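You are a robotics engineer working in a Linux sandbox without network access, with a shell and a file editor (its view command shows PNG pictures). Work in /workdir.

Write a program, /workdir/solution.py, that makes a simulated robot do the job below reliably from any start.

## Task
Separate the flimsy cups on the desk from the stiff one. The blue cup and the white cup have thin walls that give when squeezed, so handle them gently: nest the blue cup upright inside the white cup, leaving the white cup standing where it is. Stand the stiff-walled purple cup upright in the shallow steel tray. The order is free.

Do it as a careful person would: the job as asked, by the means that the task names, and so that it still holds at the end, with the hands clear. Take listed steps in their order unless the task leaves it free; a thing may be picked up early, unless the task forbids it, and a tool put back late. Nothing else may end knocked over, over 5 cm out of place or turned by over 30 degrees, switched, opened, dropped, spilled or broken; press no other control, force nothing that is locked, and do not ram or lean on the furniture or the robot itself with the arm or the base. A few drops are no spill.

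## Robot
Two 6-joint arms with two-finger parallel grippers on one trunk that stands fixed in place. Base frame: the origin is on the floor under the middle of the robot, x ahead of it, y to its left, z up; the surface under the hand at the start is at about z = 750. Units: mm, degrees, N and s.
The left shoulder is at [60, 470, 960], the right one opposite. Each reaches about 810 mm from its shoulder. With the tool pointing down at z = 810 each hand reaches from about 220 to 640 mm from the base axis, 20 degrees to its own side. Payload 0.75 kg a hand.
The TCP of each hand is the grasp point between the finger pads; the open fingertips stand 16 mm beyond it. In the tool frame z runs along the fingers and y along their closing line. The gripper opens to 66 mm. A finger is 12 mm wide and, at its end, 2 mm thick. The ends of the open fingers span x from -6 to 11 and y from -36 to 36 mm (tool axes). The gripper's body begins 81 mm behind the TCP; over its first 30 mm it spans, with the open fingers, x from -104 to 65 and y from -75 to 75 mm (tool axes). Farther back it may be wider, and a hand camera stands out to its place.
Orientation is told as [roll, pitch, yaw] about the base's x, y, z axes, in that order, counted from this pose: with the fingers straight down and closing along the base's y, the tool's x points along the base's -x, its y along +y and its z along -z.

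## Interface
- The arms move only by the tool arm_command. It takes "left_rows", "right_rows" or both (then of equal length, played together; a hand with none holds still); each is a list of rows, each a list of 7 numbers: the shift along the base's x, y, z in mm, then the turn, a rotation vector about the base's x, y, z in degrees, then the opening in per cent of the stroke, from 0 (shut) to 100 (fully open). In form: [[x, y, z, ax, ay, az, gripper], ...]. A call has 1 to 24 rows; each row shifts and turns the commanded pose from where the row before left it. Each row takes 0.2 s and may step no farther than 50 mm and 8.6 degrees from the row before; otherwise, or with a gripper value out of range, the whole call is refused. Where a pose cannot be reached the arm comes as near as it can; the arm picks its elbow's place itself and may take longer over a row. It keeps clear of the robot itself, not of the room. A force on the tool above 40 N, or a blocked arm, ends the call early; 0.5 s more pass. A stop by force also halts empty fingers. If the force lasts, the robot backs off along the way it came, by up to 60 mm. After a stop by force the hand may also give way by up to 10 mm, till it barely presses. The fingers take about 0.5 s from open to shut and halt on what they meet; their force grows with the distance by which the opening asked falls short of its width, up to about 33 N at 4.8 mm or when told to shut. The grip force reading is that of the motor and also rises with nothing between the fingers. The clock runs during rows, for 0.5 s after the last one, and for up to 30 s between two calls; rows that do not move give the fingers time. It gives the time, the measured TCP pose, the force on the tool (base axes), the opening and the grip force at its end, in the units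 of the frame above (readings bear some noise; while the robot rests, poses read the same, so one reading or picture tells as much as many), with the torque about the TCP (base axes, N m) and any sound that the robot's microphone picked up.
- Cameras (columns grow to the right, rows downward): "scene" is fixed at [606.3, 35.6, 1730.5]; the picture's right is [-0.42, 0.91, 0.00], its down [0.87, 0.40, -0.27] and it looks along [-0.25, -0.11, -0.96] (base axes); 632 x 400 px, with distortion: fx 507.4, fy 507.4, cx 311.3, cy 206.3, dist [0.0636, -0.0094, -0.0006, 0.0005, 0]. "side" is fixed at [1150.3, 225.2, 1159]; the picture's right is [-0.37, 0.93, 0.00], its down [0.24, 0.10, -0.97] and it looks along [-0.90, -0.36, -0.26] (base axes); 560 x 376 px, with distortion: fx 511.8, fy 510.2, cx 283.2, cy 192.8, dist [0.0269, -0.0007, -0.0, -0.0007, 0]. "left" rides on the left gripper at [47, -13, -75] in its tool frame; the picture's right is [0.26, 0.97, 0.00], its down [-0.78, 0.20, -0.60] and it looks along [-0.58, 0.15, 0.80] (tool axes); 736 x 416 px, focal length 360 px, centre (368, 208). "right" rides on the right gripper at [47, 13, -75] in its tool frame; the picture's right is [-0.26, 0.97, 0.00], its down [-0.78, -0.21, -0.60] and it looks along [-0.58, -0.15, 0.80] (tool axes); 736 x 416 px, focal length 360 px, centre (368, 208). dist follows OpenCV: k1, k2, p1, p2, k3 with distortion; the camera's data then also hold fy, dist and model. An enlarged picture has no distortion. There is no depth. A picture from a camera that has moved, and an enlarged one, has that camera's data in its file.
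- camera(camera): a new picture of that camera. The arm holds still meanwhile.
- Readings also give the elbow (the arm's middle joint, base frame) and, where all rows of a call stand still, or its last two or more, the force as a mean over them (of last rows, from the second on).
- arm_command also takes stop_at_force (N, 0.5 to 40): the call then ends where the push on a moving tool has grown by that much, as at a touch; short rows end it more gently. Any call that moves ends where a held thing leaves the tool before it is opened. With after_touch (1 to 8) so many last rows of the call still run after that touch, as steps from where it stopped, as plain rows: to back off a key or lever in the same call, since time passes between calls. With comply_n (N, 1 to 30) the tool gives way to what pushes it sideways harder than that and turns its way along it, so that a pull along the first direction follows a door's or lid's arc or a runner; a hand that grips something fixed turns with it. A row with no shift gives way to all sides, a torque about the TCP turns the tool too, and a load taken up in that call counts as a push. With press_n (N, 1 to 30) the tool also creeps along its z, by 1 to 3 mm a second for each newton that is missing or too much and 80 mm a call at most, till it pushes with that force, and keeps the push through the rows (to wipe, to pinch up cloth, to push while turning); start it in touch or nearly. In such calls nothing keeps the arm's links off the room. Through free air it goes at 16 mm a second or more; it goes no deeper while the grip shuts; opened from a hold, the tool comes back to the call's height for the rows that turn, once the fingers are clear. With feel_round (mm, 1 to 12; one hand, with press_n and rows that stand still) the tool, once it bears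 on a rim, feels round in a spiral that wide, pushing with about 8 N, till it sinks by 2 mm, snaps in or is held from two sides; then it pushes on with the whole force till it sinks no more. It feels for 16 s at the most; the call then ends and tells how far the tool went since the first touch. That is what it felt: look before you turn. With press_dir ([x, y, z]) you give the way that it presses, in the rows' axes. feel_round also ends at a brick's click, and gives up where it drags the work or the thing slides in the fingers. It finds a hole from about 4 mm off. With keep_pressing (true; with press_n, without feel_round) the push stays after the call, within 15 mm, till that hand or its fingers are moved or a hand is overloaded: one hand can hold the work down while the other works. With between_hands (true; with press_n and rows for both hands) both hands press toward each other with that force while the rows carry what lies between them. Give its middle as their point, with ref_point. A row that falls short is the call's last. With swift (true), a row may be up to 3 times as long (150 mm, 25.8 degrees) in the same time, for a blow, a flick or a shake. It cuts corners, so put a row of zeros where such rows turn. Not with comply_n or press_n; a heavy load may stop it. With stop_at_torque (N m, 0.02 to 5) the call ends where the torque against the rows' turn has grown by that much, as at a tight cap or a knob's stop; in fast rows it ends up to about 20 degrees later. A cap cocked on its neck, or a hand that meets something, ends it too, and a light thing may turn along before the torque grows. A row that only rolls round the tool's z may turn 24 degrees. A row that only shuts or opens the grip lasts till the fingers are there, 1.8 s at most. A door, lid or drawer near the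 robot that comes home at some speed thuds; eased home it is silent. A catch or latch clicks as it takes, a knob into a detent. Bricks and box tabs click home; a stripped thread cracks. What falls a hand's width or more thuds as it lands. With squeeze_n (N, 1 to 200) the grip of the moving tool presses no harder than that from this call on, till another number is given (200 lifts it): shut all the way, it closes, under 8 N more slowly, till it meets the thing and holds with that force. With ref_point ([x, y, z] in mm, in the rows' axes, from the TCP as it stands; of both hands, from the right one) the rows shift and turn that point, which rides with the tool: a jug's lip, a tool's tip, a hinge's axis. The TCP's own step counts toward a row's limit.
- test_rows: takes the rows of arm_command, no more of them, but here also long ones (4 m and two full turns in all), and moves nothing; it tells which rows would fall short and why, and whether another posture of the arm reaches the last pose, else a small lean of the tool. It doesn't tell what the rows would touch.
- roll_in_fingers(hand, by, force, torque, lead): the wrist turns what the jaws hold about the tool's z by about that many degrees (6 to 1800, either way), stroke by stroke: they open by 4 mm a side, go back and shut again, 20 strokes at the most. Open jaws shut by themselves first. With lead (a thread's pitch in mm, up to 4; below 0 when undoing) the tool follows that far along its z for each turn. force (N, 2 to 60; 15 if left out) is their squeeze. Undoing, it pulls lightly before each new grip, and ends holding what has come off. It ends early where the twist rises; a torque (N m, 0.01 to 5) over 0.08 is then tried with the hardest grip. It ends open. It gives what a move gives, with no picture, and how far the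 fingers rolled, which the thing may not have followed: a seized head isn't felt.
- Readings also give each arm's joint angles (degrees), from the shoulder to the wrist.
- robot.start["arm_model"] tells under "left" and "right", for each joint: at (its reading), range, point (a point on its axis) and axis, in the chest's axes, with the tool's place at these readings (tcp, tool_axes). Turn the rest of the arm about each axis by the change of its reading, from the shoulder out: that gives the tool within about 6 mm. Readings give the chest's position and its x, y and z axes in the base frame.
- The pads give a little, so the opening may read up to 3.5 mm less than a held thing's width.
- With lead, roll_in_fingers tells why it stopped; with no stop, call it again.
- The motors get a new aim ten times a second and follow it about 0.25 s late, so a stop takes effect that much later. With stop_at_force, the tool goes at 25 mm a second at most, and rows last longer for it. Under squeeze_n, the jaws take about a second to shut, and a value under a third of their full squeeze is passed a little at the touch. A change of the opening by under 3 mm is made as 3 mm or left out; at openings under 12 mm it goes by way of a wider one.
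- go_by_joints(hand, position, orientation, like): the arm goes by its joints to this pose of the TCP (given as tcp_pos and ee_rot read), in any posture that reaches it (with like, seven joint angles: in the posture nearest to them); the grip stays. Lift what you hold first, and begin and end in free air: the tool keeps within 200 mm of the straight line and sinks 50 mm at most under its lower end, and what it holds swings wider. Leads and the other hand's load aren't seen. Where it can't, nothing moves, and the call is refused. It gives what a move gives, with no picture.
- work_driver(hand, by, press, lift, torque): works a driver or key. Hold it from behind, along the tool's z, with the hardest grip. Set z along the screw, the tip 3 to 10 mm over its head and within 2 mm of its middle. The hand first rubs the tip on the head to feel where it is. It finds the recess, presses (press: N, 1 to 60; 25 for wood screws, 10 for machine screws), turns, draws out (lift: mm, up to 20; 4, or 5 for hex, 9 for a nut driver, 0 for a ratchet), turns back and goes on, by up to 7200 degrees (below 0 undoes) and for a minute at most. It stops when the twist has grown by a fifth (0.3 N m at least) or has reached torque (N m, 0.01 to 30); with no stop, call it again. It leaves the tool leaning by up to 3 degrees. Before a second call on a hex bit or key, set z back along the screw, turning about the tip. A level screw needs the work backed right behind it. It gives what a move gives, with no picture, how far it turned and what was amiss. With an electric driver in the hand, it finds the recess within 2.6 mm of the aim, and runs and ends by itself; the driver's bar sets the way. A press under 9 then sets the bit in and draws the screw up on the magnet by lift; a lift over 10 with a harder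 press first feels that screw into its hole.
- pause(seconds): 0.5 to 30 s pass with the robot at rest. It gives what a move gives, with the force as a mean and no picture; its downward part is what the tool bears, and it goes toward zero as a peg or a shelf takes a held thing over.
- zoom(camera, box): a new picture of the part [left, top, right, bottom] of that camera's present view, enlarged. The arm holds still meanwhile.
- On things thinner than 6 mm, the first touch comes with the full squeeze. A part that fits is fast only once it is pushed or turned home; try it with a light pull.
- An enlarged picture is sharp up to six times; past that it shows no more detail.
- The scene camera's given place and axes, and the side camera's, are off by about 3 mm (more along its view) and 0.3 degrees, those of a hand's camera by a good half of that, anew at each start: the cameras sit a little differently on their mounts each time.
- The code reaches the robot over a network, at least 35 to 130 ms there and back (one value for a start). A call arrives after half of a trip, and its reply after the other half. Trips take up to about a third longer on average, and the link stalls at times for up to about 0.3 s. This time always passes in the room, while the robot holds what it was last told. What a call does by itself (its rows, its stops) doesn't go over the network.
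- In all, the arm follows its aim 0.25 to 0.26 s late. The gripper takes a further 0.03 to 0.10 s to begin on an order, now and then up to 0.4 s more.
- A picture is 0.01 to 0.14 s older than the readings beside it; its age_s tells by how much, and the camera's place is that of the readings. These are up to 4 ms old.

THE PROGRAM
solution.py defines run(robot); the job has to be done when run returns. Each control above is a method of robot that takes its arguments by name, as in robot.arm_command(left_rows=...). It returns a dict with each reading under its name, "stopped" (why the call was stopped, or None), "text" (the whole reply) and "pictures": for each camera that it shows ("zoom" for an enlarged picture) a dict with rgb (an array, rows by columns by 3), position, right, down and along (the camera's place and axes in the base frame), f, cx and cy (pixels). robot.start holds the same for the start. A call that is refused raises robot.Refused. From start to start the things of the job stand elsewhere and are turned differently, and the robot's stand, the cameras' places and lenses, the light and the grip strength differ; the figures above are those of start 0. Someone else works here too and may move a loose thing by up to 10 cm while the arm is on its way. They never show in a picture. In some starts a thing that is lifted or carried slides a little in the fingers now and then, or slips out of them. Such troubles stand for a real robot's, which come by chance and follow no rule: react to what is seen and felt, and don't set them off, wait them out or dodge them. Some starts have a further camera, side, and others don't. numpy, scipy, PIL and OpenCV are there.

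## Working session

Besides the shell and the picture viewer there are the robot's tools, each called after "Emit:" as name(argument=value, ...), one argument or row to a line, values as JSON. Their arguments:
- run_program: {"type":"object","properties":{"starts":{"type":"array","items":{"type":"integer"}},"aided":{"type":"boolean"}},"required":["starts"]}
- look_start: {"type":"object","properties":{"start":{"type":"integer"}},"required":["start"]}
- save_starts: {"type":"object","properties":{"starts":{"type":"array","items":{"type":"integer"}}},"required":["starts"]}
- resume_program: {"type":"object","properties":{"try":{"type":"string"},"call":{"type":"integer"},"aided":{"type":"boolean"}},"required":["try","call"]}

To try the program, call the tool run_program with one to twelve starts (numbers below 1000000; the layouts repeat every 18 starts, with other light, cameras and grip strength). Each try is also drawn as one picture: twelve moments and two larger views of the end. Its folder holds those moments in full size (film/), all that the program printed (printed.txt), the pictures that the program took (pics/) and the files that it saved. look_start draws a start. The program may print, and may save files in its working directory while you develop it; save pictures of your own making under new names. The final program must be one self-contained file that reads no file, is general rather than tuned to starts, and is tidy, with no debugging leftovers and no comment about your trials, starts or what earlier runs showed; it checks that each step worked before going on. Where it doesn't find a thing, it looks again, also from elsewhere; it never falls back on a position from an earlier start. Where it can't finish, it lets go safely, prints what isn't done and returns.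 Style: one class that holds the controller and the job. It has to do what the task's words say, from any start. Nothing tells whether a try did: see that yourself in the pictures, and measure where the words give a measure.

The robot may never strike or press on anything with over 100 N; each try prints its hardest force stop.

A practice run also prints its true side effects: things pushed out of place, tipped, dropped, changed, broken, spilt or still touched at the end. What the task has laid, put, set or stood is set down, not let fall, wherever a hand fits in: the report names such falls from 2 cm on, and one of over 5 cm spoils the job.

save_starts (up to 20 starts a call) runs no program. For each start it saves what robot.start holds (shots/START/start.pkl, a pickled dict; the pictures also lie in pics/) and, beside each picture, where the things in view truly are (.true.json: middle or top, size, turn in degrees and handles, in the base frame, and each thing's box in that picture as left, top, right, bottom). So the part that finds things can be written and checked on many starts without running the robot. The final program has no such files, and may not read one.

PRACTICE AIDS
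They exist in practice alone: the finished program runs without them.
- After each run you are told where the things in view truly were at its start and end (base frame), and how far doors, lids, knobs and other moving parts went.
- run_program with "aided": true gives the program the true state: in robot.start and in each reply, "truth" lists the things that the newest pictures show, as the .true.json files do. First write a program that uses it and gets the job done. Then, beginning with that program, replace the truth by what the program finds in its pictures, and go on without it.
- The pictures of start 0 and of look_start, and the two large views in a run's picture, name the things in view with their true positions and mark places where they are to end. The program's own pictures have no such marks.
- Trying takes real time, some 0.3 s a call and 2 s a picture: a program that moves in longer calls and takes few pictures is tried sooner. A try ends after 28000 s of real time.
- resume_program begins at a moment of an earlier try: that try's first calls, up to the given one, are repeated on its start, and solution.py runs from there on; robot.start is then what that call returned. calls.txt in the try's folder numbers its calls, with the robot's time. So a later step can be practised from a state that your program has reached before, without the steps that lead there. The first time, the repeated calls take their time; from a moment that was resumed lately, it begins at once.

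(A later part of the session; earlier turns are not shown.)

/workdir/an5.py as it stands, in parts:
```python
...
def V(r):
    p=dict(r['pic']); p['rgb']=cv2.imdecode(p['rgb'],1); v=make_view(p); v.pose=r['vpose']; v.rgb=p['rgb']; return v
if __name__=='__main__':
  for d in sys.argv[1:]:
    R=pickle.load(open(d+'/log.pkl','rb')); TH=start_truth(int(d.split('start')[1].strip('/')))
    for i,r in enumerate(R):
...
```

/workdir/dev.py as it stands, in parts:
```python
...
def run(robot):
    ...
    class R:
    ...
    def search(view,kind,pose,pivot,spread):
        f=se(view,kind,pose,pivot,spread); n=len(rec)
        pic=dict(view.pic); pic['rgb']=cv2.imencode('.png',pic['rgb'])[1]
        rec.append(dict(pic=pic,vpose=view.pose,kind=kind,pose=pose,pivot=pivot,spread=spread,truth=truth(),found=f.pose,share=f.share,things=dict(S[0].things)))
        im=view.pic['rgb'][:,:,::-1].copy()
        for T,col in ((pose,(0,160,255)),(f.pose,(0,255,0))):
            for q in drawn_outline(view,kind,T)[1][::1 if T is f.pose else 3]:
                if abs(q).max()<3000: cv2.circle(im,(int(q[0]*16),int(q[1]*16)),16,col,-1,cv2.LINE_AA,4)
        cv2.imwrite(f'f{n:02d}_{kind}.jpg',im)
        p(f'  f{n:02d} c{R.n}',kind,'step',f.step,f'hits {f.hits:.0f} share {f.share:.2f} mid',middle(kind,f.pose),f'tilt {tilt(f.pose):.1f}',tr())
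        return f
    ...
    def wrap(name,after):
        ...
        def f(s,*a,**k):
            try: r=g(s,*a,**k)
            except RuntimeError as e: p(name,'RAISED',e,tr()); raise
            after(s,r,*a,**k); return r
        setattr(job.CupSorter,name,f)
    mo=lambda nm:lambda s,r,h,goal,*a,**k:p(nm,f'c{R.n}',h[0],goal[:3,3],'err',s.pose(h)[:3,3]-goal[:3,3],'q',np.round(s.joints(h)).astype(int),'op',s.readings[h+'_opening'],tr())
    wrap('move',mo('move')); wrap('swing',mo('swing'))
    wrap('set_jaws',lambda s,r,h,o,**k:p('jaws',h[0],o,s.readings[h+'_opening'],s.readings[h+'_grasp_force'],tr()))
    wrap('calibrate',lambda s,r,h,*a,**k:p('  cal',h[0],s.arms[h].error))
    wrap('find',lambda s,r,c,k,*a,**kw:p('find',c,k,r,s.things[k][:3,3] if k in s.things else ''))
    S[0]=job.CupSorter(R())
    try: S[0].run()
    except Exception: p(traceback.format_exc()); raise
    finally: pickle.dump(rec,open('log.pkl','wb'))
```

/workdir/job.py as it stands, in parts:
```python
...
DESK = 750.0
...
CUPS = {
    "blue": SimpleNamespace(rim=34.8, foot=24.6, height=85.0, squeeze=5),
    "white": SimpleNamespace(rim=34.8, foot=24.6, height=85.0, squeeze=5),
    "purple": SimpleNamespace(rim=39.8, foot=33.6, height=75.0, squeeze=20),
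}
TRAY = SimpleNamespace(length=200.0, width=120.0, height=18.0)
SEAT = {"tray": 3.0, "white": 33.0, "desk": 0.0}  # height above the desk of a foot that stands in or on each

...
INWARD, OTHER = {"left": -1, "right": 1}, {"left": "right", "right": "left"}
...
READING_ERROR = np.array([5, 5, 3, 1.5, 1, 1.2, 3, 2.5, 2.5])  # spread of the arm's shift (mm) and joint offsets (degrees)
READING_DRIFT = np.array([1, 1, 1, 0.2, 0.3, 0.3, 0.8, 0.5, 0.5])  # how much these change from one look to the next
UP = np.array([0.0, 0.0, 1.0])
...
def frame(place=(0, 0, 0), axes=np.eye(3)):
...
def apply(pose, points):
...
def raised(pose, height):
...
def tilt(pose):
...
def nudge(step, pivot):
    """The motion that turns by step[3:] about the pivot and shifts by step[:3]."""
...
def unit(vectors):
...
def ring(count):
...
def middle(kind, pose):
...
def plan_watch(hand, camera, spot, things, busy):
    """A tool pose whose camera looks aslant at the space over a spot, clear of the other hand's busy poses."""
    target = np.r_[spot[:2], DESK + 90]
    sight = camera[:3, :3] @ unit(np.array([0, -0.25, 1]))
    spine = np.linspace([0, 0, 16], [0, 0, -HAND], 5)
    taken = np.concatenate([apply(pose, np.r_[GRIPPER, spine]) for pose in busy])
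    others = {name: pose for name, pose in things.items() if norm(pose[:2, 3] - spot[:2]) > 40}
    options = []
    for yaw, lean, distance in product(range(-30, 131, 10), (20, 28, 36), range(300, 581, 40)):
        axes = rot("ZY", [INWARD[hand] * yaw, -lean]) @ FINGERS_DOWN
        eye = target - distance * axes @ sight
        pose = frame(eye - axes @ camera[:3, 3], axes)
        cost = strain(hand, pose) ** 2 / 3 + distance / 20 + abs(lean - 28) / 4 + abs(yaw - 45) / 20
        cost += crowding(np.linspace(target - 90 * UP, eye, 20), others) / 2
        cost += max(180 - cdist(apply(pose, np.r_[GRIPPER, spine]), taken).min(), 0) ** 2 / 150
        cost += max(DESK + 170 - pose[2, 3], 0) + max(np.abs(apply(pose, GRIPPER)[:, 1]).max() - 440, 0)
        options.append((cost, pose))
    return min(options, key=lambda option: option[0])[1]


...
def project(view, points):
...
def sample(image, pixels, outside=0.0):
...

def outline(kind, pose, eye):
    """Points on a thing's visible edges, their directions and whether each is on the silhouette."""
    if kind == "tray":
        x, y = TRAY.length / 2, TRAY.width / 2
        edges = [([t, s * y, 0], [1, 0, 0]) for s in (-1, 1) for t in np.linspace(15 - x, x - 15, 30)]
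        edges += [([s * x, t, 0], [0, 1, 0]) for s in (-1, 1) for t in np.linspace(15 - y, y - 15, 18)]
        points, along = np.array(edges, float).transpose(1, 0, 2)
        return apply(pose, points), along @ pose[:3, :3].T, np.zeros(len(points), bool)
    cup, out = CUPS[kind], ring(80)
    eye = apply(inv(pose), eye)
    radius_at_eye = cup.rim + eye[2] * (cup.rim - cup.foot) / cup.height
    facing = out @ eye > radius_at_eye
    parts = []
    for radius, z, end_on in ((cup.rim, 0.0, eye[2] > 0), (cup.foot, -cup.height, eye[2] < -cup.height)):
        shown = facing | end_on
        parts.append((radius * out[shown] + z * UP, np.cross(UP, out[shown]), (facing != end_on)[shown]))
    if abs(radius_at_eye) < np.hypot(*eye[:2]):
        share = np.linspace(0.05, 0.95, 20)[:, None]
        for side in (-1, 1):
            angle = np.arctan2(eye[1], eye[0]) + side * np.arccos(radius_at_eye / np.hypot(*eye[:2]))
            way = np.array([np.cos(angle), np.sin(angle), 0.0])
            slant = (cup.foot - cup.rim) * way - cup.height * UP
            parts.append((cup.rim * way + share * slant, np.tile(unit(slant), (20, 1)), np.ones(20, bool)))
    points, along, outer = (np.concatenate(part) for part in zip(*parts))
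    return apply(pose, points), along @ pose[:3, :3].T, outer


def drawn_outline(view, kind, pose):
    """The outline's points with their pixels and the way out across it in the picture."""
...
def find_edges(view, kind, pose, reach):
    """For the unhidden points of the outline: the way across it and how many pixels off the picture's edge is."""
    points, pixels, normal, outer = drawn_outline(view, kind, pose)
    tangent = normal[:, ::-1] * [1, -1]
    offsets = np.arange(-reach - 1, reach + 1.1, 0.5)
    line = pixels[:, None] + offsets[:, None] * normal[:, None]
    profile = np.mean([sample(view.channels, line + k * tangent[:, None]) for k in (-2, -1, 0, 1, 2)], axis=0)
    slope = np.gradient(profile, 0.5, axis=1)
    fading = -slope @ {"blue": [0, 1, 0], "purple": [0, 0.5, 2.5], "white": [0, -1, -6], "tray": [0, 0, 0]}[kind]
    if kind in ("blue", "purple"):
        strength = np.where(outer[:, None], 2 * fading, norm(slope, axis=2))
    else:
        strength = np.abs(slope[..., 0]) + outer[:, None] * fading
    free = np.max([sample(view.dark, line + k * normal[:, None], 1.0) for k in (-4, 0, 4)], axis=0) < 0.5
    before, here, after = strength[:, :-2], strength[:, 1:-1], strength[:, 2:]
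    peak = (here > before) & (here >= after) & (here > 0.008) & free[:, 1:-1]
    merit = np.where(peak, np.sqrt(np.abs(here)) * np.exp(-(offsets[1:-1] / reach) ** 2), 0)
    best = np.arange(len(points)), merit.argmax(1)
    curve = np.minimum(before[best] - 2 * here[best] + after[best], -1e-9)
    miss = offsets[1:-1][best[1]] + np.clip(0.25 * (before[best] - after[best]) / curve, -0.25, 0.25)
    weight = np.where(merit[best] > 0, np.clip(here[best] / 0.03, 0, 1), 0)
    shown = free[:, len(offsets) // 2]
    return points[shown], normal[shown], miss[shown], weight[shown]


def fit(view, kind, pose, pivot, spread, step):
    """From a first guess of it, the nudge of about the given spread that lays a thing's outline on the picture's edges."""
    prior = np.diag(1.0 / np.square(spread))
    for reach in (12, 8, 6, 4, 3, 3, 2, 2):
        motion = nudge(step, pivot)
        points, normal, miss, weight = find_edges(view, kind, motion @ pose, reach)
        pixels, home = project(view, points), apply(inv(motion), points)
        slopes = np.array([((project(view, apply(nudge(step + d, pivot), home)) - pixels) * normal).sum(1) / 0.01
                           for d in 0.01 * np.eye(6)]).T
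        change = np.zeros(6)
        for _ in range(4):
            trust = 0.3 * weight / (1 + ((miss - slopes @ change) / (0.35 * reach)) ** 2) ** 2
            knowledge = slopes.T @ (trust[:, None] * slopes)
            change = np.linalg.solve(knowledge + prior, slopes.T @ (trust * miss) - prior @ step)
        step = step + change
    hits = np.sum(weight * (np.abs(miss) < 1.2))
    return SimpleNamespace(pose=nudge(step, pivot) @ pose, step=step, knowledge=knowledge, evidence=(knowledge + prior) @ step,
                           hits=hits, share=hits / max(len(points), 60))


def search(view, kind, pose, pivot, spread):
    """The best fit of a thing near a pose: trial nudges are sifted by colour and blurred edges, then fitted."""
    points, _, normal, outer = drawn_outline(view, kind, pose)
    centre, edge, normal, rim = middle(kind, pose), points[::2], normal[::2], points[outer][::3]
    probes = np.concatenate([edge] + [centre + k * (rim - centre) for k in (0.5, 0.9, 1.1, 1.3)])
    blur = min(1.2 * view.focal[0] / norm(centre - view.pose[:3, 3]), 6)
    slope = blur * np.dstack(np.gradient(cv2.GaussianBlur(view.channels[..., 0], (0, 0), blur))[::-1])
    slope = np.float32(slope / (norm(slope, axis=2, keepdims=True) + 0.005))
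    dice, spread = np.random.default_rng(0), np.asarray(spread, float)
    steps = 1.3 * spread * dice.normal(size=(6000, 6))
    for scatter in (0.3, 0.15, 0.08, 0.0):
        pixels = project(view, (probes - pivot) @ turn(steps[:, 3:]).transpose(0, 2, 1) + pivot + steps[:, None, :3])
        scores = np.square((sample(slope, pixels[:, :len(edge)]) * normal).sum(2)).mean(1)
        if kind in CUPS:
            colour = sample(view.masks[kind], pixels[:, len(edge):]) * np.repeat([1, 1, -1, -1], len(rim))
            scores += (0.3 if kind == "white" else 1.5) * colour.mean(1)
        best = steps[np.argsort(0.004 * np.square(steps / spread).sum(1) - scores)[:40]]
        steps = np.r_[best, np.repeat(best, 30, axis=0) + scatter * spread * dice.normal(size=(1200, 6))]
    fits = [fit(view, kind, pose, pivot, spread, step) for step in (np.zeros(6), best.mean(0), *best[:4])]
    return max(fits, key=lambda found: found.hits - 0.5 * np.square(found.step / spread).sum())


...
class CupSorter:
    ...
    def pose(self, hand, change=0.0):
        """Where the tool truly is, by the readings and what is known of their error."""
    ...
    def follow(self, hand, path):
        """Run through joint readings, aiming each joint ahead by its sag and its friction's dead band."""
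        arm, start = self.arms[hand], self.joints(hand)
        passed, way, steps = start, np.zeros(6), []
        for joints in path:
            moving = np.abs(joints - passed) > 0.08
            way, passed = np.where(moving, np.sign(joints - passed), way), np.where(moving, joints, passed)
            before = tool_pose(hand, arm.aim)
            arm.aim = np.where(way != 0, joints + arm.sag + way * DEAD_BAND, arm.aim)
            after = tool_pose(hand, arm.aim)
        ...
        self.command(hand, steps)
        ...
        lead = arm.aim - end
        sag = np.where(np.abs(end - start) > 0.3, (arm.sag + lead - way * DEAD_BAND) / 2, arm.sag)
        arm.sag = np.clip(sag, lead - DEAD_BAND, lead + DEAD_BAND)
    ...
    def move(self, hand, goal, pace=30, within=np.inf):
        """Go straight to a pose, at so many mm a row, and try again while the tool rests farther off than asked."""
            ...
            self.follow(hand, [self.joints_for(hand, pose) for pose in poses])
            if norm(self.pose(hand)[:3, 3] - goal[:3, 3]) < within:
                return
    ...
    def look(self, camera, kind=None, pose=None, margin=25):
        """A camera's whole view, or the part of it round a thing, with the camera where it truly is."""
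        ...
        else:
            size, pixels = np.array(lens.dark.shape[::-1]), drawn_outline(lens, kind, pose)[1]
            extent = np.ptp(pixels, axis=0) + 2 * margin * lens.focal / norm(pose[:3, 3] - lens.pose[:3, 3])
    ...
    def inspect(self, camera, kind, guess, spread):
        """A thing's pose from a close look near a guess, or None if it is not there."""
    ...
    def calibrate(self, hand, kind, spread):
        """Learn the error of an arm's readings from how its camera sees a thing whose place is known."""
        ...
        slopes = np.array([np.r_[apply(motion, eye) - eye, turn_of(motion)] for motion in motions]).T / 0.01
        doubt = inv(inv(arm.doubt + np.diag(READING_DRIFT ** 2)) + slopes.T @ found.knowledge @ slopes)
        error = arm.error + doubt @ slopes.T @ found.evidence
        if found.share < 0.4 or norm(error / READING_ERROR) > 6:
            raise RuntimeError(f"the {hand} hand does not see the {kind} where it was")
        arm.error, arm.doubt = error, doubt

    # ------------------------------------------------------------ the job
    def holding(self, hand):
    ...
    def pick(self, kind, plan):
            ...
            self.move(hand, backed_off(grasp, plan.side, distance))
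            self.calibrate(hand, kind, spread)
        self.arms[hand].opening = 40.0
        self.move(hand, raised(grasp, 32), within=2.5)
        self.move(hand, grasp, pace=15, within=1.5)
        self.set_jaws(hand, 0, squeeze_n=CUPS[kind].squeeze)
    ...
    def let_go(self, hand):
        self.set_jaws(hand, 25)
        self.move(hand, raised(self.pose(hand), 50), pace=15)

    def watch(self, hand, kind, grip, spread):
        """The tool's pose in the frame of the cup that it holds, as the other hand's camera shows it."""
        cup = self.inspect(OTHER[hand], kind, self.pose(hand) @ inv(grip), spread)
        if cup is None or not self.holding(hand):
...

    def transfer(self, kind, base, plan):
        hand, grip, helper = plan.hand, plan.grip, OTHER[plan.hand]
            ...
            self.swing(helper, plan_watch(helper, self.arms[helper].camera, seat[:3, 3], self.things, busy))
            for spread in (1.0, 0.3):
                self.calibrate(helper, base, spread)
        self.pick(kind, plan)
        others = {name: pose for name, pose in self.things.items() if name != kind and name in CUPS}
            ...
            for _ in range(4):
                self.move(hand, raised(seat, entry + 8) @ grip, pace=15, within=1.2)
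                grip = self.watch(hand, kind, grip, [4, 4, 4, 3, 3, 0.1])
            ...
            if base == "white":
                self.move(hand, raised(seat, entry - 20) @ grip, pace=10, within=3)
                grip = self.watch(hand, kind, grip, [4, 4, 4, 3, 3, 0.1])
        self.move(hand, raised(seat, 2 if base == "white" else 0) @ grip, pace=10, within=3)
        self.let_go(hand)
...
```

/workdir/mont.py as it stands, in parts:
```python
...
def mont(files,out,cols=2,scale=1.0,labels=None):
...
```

View /tmp/m.png

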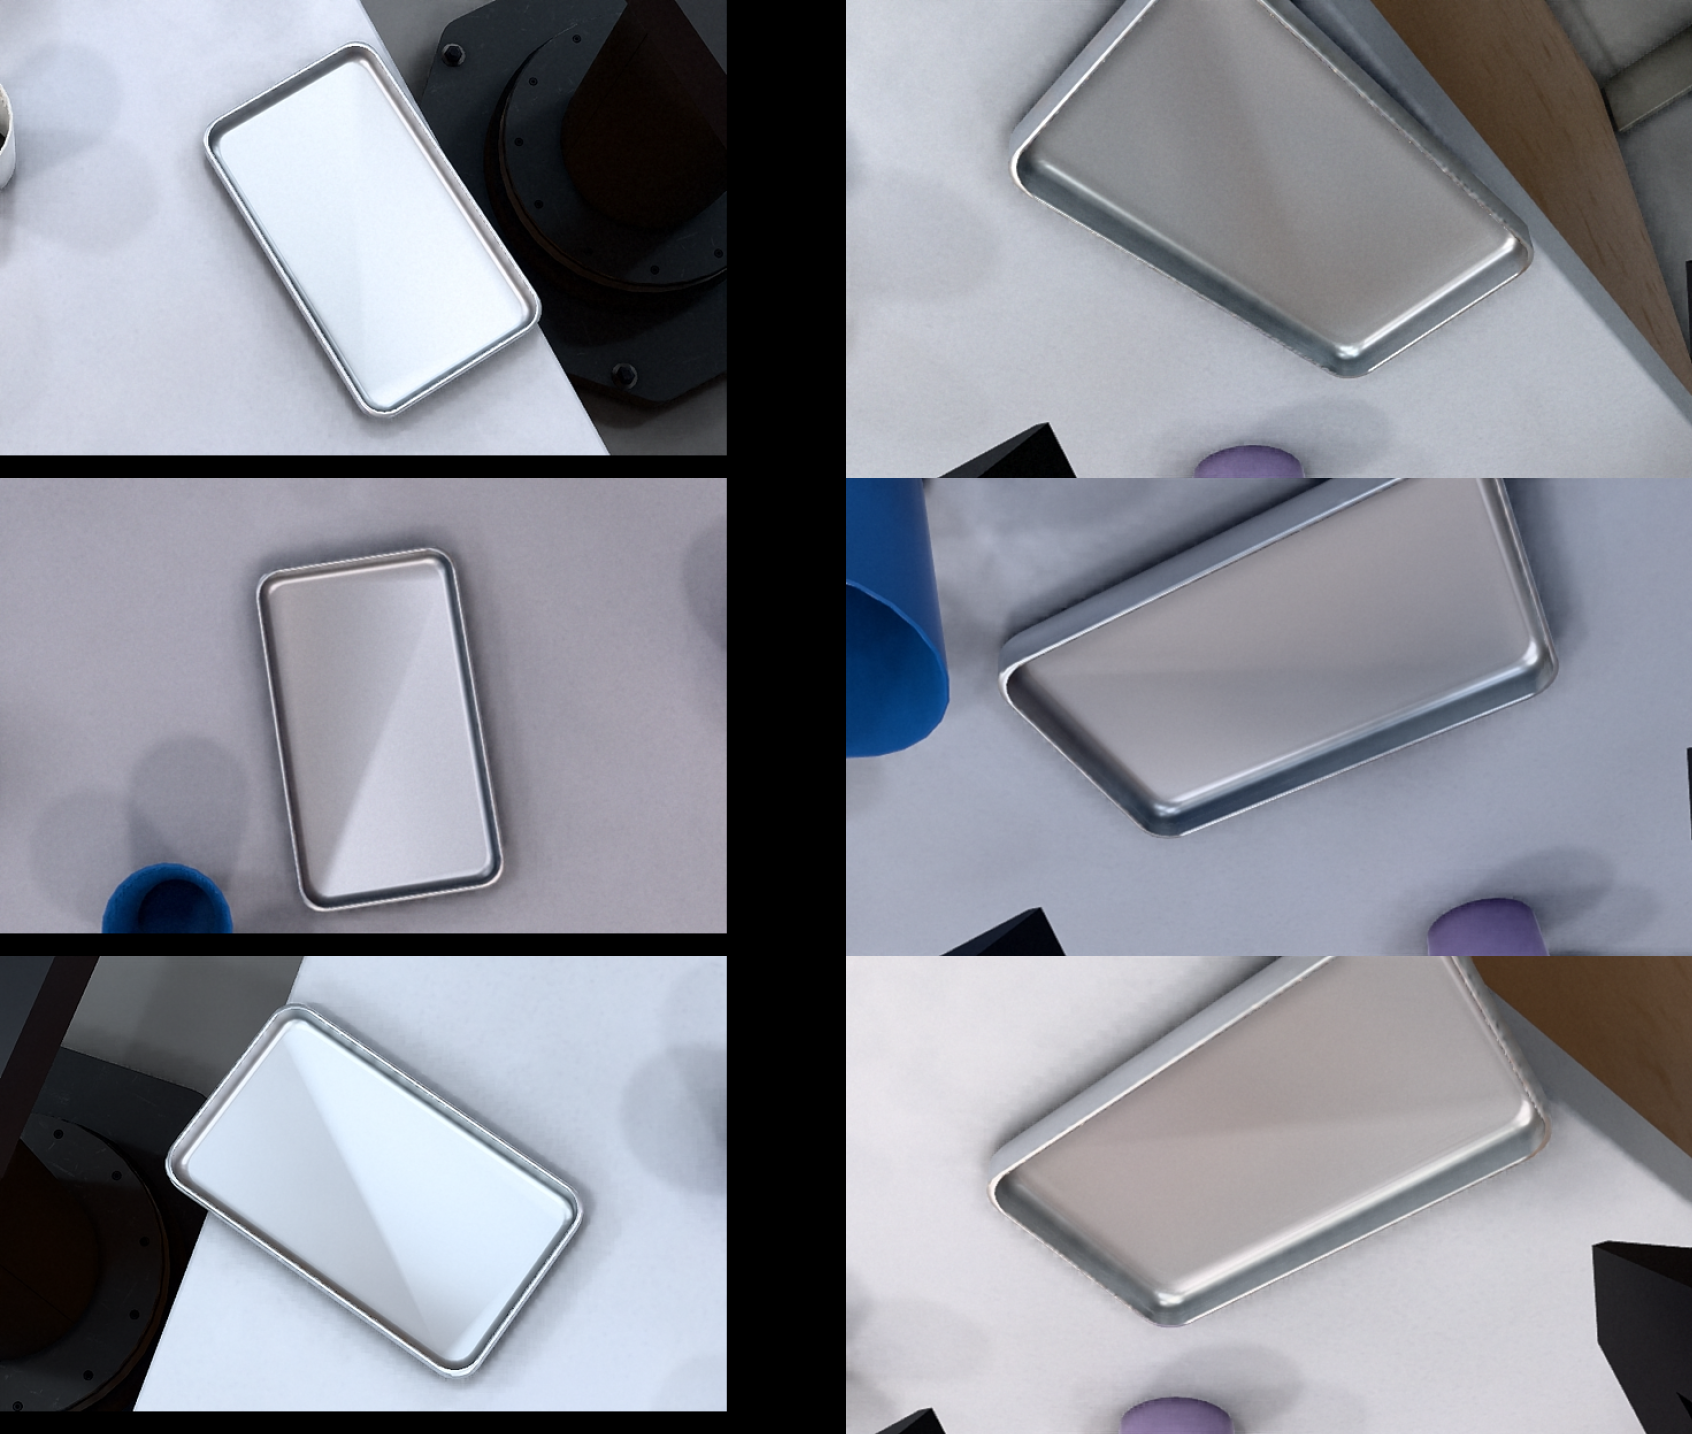

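```bash
cd /workdir && python3 - <<'EOF'
s=open('job.py').read()
a=s.index('def outline'); b=s.index('    free = np.max([sample(view.dark')
s=s[:a]+'''def edges_in_sight(kind, eye):
    """Rows of point, direction, whether on the silhouette and whether on a cup's light lip, in the thing's frame."""
    if kind == "tray":
        x, y = TRAY.length / 2, TRAY.width / 2
        return np.array([[t, s * y, 0, 1, 0, 0, 0, 0] for s in (-1, 1) for t in np.linspace(15 - x, x - 15, 30)]
                        + [[s * x, t, 0, 0, 1, 0, 0, 0] for s in (-1, 1) for t in np.linspace(15 - y, y - 15, 18)])
    cup, out = CUPS[kind], ring(80)
    radius_at_eye = cup.rim + eye[2] * (cup.rim - cup.foot) / cup.height
    facing = out @ eye > radius_at_eye
    outer = facing != (eye[2] > 0)
    lip = ~outer | (kind == "white" and eye[2] > 0)
    rim = np.c_[(cup.rim - LIP / 2 * lip[:, None]) * out, np.cross(UP, out), outer, lip]
    foot = np.c_[cup.foot * out - cup.height * UP, np.cross(UP, out), np.tile([1, 0], (80, 1))]
    rows = [rim[facing | (eye[2] > 0)], foot[facing != (eye[2] < -cup.height)]]
    if abs(radius_at_eye) < np.hypot(*eye[:2]):
        for side in (-1, 1):
            angle = np.arctan2(eye[1], eye[0]) + side * np.arccos(radius_at_eye / np.hypot(*eye[:2]))
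            way = np.array([np.cos(angle), np.sin(angle), 0.0])
            slant = (cup.foot - cup.rim) * way - cup.height * UP
            rows.append([[*(cup.rim * way + share * slant), *unit(slant), 1, 0] for share in np.linspace(0.05, 0.95, 20)])
    return np.concatenate(rows)


def outline(view, kind, pose):
    """Points on a thing's visible edges, with their pixels and the way out across the edge in the picture."""
    rows = edges_in_sight(kind, apply(inv(pose), view.pose[:3, 3]))
    points = apply(pose, rows[:, :3])
    pixels = project(view, points)
    normal = unit(project(view, apply(pose, rows[:, :3] + 0.5 * rows[:, 3:6])) - pixels)[:, ::-1] * [1, -1]
    normal *= np.where(((pixels - project(view, middle(kind, pose))) * normal).sum(1) < 0, -1, 1)[:, None]
    return SimpleNamespace(points=points, pixels=pixels, normal=normal, outer=rows[:, 6] > 0, lip=rows[:, 7] > 0)


def find_edges(view, kind, pose, reach):
    """For the unhidden points of the outline: the way across it and how many pixels off the picture's edge is."""
    edge = outline(view, kind, pose)
    points, normal = edge.points, edge.normal
    offsets = np.arange(-reach - 1, reach + 1.1, 0.5)
    line = edge.pixels[:, None] + offsets[:, None] * normal[:, None]
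    band = [line + k * normal[:, None, ::-1] * [1, -1] for k in (-2, -1, 0, 1, 2)]
    inside, profile, outside = (np.mean([sample(view.channels, row + k * normal[:, None]) for row in band], axis=0)
                                for k in (-2.5, 0, 2.5))
    slope = np.gradient(profile, 0.5, axis=1)
    fading = -slope @ {"blue": [0, 2, 0], "purple": [0, 1, 5], "white": [0, -1, -6], "tray": [0, 0, 0]}[kind]
    ridge = (2 * profile - inside - outside)[..., 0] / 3
    strength = np.where(edge.lip[:, None], ridge, fading + np.abs(slope[..., 0]) * (kind in ("white", "tray")))
'''+s[b:]
s=s.replace('TRAY = SimpleNamespace(length=200.0, width=120.0, height=18.0)','LIP = 1.3\nTRAY = SimpleNamespace(length=196.0, width=116.0, height=18.0)  # inside its rim')
s=s.replace('''    points, _, normal, outer = drawn_outline(view, kind, pose)
    centre, edge, normal, rim = middle(kind, pose), points[::2], normal[::2], points[outer][::3]
''','''    drawn, centre = outline(view, kind, pose), middle(kind, pose)
    edge, normal, rim = drawn.points[::2], drawn.normal[::2], drawn.points[drawn.outer][::3]
''')
s=s.replace('drawn_outline(lens, kind, pose)[1]','outline(lens, kind, pose).pixels')
open('job.py','w').write(s)
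s=open('dev.py').read(); s=s.replace('drawn_outline(view,kind,T)[1]','outline(view,kind,T).pixels'); open('dev.py','w').write(s)
EOF
python3 an5.py runs/009_*
```

```text
9_start2 8 purple z 70 pred err [-1.  -0.4  0.2] meas err [ 2.2 -0.4 -0.5] along 1.1 across 2.0 share 0.92 1.00
9_start2 9 purple z 47 pred err [-4.8 -5.7  8.4] meas err [ 1.5 -0.4 -0.8] along 1.0 across 1.4 share 0.93 1.00
9_start2 10 purple z 33 pred err [  5.  -33.   -1.5] meas err [ 10.5 -27.2 -10.5] along -3.3 across 30.8 share 0.19 1.00
9_start2 15 blue z 110 pred err [-7.2  1.  -2.9] meas err [ 0.8 -2.2 -0.1] along 1.8 across 1.4 share 0.89 0.97
9_start2 16 blue z 90 pred err [-3.9  1.   3.8] meas err [ 0.8 -2.3 -0.3] along 2.0 across 1.5 share 0.93 0.97
9_start2 17 blue z 62 pred err [-3.   1.8  2.9] meas err [ 0.1 -1.5 -0.3] along 1.1 across 1.2 share 0.67 0.97
9_start2 18 blue z 34 pred err [-4.   2.  -0.5] meas err [ 0.4 -1.3 -0.5] along 1.2 across 0.8 share 0.60 0.97
9_start5 8 purple z 70 pred err [11.1  2.7  1.4] meas err [-0.7 -7.1 -1.7] along -3.5 across 6.4 share 0.90 0.90
9_start5 9 purple z 49 pred err [-0.5 -5.1  5.4] meas err [-0.9 -7.4 -2.6] along -3.0 across 7.3 share 0.91 0.90
9_start5 10 purple z 33 pred err [ 25.  -18.   -1.5] meas err [ 0.8 -5.6 -5.7] along 0.9 across 8.0 share 0.70 0.90
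9_start5 15 blue z 102 pred err [-7.1 -2.5  3.6] meas err [ 3.5 -2.2 -1. ] along 4.0 across 1.6 share 0.86 0.87
9_start5 16 blue z 92 pred err [ 0.5 -0.2  1.4] meas err [ 3.3 -2.1 -1. ] along 3.8 across 1.5 share 0.86 0.87
9_start5 17 blue z 62 pred err [0.5 1.8 2. ] meas err [ 2.9 -1.6 -1.4] along 3.3 across 1.3 share 0.62 0.87
9_start5 18 blue z 32 pred err [0.  2.  0.5] meas err [ 2.3 -1.  -0.9] along 2.3 across 1.3 share 0.53 0.87
9_start7 8 purple z 72 pred err [-6.8  5.2 -1.4] meas err [1.1 0.4 1. ] along 0.2 across 1.5 share 0.95 0.98
9_start7 9 purple z 45 pred err [-6.3 -6.   9.4] meas err [0.8 1.3 0.6] along 0.7 across 1.5 share 0.95 0.98
9_start7 10 purple z 33 pred err [  8.  -28.   -1.5] meas err [0.4 0.7 0.1] along 0.5 across 0.7 share 0.76 0.98
9_start7 15 blue z 108 pred err [-8.7 -5.  -2.9] meas err [-5.8  4.8  7.1] along -10.1 across 2.3 share 0.69 0.49
9_start7 16 blue z 88 pred err [-5.   3.   4.6] meas err [-5.2  4.7  8.3] along -10.4 across 3.2 share 0.83 0.49
9_start7 17 blue z 62 pred err [-5.3  2.2  5. ] meas err [-4.8  3.5  7.8] along -9.4 across 2.9 share 0.63 0.49
9_start7 18 blue z 34 pred err [-4.   1.  -0.5] meas err [-3.9  2.6  6.1] along -7.5 across 1.9 share 0.59 0.49
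```

```bash
cd /workdir && cat > show.py <<'EOF'
import sys
from an5 import *
from mont import mont
def overlay(r,f=None,k=2):
    v=V(r); f=f or search(v,r['kind'],r['pose'],r['pivot'],r['spread'])
    im=cv2.resize(v.rgb[:,:,::-1],None,fx=k,fy=k,interpolation=cv2.INTER_CUBIC)
    P,N,m,w=find_edges(v,r['kind'],f.pose,3); px=project(v,P)
    for p,n,mm,ww in zip(px,N,m,w):
        q=(p+mm*n+0.5)*k-0.5; c=(0,255,0) if abs(mm)<1.2 and ww>0.5 else ((0,255,255) if abs(mm)<1.2 and ww>0 else (0,0,255))
        cv2.circle(im,(int(q[0]*16),int(q[1]*16)),20,c,-1,cv2.LINE_AA,4)
    a=outline(v,r['kind'],f.pose).pixels; lo=np.maximum((a.min(0)-25)*k,0).astype(int); hi=((a.max(0)+25)*k).astype(int)
    return im[lo[1]:hi[1],lo[0]:hi[0]],f
if __name__=='__main__':
    ims=[];labs=[]
    for a in sys.argv[1:]:
        d,i=a.split(':'); R=pickle.load(open(glob.glob('runs/'+d.replace('_','_start'))[0]+'/log.pkl','rb'))
        for j in i.split(','):
            im,f=overlay(R[int(j)]); ims.append(im); labs.append(f'{d}:{j} {f.share:.2f}')
    mont(ims,'/tmp/m.png',min(len(ims),3),1.0 if len(ims)<4 else 0.75,labs)
EOF
python3 show.py 009_7:12 009_5:12,16
```

```text
(no output)
```

View /tmp/m.png

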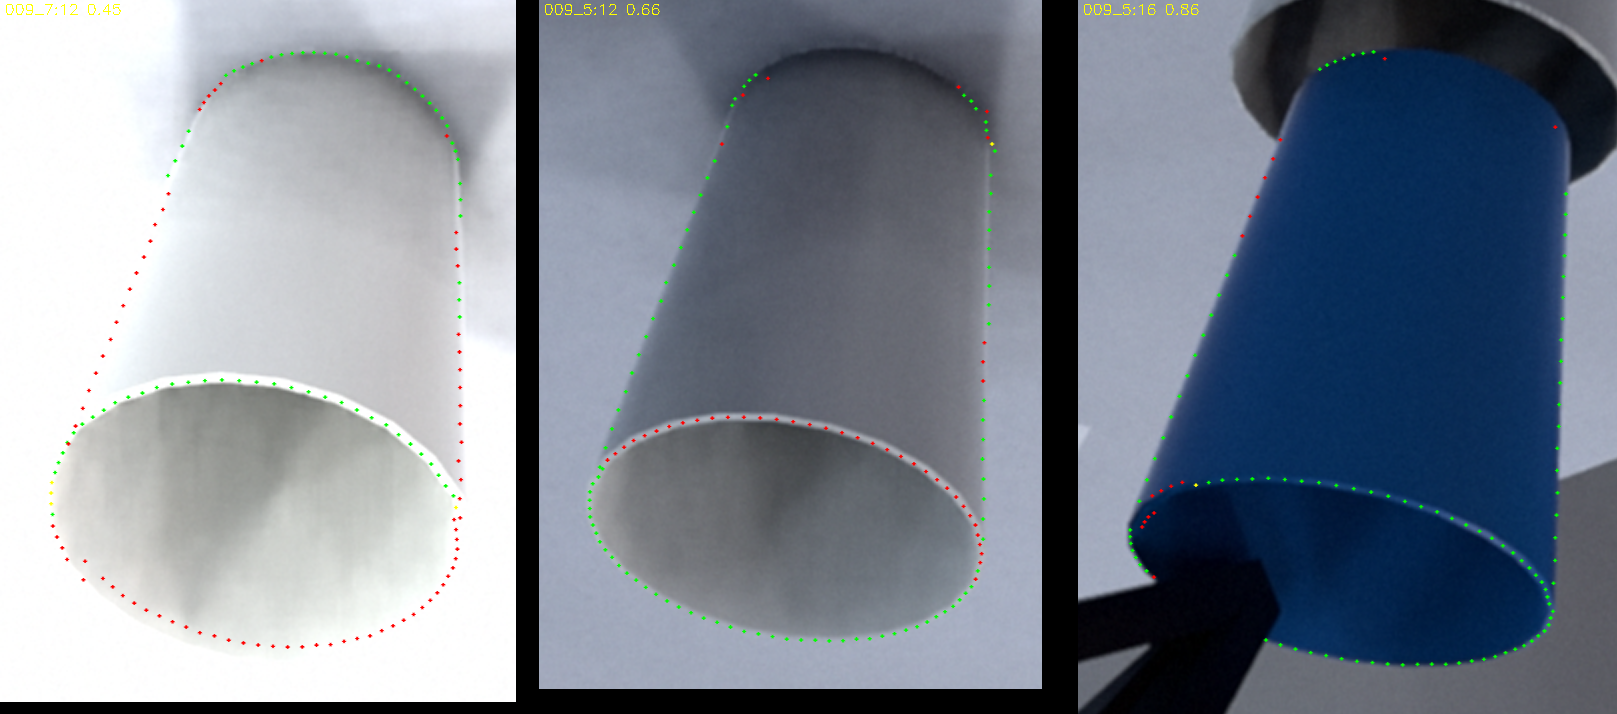

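```bash
cd /workdir && python3 - <<'EOF'
s=open('job.py').read()
def rep(a,b,n=1):
    global s
    assert s.count(a)>=1,a
    s=s.replace(a,b)
rep('''    prior = np.diag(1.0 / np.square(spread))
    for reach''','''    prior = np.diag(1.0 / np.square(2 * spread))
    for reach''')
rep('''    return SimpleNamespace(pose=nudge(step, pivot) @ pose, step=step, knowledge=knowledge, evidence=(knowledge + prior) @ step,
                           hits=hits, share=hits / max(len(points), 60))
''','''    sight = np.r_[pose[:3, 3] - view.pose[:3, 3], 0, 0, 0]
    caution = inv(np.eye(6) + knowledge @ (np.outer(sight, sight) * SCALE_ERROR[kind] ** 2 + np.diag([0.5, 0.5, 0.5, 0, 0, 0])))
    return SimpleNamespace(pose=nudge(step, pivot) @ pose, step=step, hits=hits, share=hits / max(len(points), 40),
                           knowledge=caution @ knowledge, evidence=caution @ (knowledge + prior) @ step)
''')
rep('SEAT = {','SCALE_ERROR = {"blue": 0.005, "purple": 0.007, "white": 0.015, "tray": 0.015}  # of a distance judged by size\nSEAT = {')
rep('''        sag = np.where(np.abs(end''','''        arm.doubt = arm.doubt + np.diag(READING_DRIFT ** 2) * min(np.abs(end - start).max() / 10, 1)
        sag = np.where(np.abs(end''')
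rep('inv(inv(arm.doubt + np.diag(READING_DRIFT ** 2)) +','inv(inv(arm.doubt) +')
rep('# how much these change from one look to the next','# how much these change in a move')
rep("if norm(self.pose(hand)[:3, 3] - goal[:3, 3]) < within:","if norm((self.pose(hand)[:3, 3] - goal[:3, 3]) * [1, 1, 0.5]) < within:")
rep('''        if found.share < 0.4 or norm(error / READING_ERROR) > 6:
            raise RuntimeError(f"the {hand} hand does not see the {kind} where it was")
        arm.error, arm.doubt = error, doubt
''','''        if found.share < 0.35 or found.hits < 35 or norm(error / READING_ERROR) > 6:
            return False
        arm.error, arm.doubt = error, doubt
        return True
''')
rep('''            self.calibrate(hand, kind, spread)
''','''            if not self.calibrate(hand, kind, spread):
                raise RuntimeError(f"the {kind} cup is no longer where it was")
''')
rep('''            for spread in (1.0, 0.3):
                self.calibrate(helper, base, spread)
''','''            for spread, name in product((1.0, 0.3), (kind, base)):
                self.calibrate(helper, name, spread)
''')
a=s.index('        cup = self.inspect(OTHER[hand]'); b=s.index('    def transfer')
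s=s[:a]+'''        guess = self.pose(hand) @ inv(grip)
        centre = middle(kind, guess)
        fits = [search(self.look(camera, kind, guess, 10 + 2 * spread[0]), kind, guess, centre, spread)
                for camera in (OTHER[hand], "scene")]
        fits = [found for found in fits if found.share > 0.5]
        if not fits or not self.holding(hand):
            raise RuntimeError(f"the {kind} cup is not seen in the fingers")
        knowledge = np.diag(1 / np.square(spread)) + sum(found.knowledge for found in fits)
        step = np.linalg.solve(knowledge, sum(found.evidence for found in fits))
        return inv(nudge(step, centre) @ guess) @ self.pose(hand)

'''+s[b:]
rep("@ grip, pace=10, within=3)\n        self.let_go","@ grip, pace=10)\n        self.let_go")
rep("raised(seat, 2 if base == \"white\" else 0)","raised(seat, 2 if base == \"white\" else 1)")
rep("self.move(hand, raised(self.pose(hand), 50), pace=15)","self.move(hand, raised(self.pose(hand), 50), pace=15, within=6)")
rep("within=1.2","within=1.5")
rep("target = np.r_[spot[:2], DESK + 90]","target = spot - 30 * UP")
rep("np.linspace(target - 90 * UP, eye, 20)","np.linspace([*spot[:2], DESK], eye, 20)")
rep("[0, -0.25, 1]","[0, -0.2, 1]")
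open('job.py','w').write(s)
s=open('dev.py').read()
rep("    wrap('find',","    wrap('watch',lambda s,r,h,k,*a,**kw:p('  WATCH',k,middle(k,s.pose(h)@inv(r)),round(tilt(s.pose(h)@inv(r)),1),'grip',r[:3,3]))\n    wrap('find',")
rep("p('  cal',h[0],s.arms[h].error)","p('  cal',h[0],r,s.arms[h].error)")
open('dev.py','w').write(s)
EOF
cp dev.py solution.py
```

```text
(no output)
```

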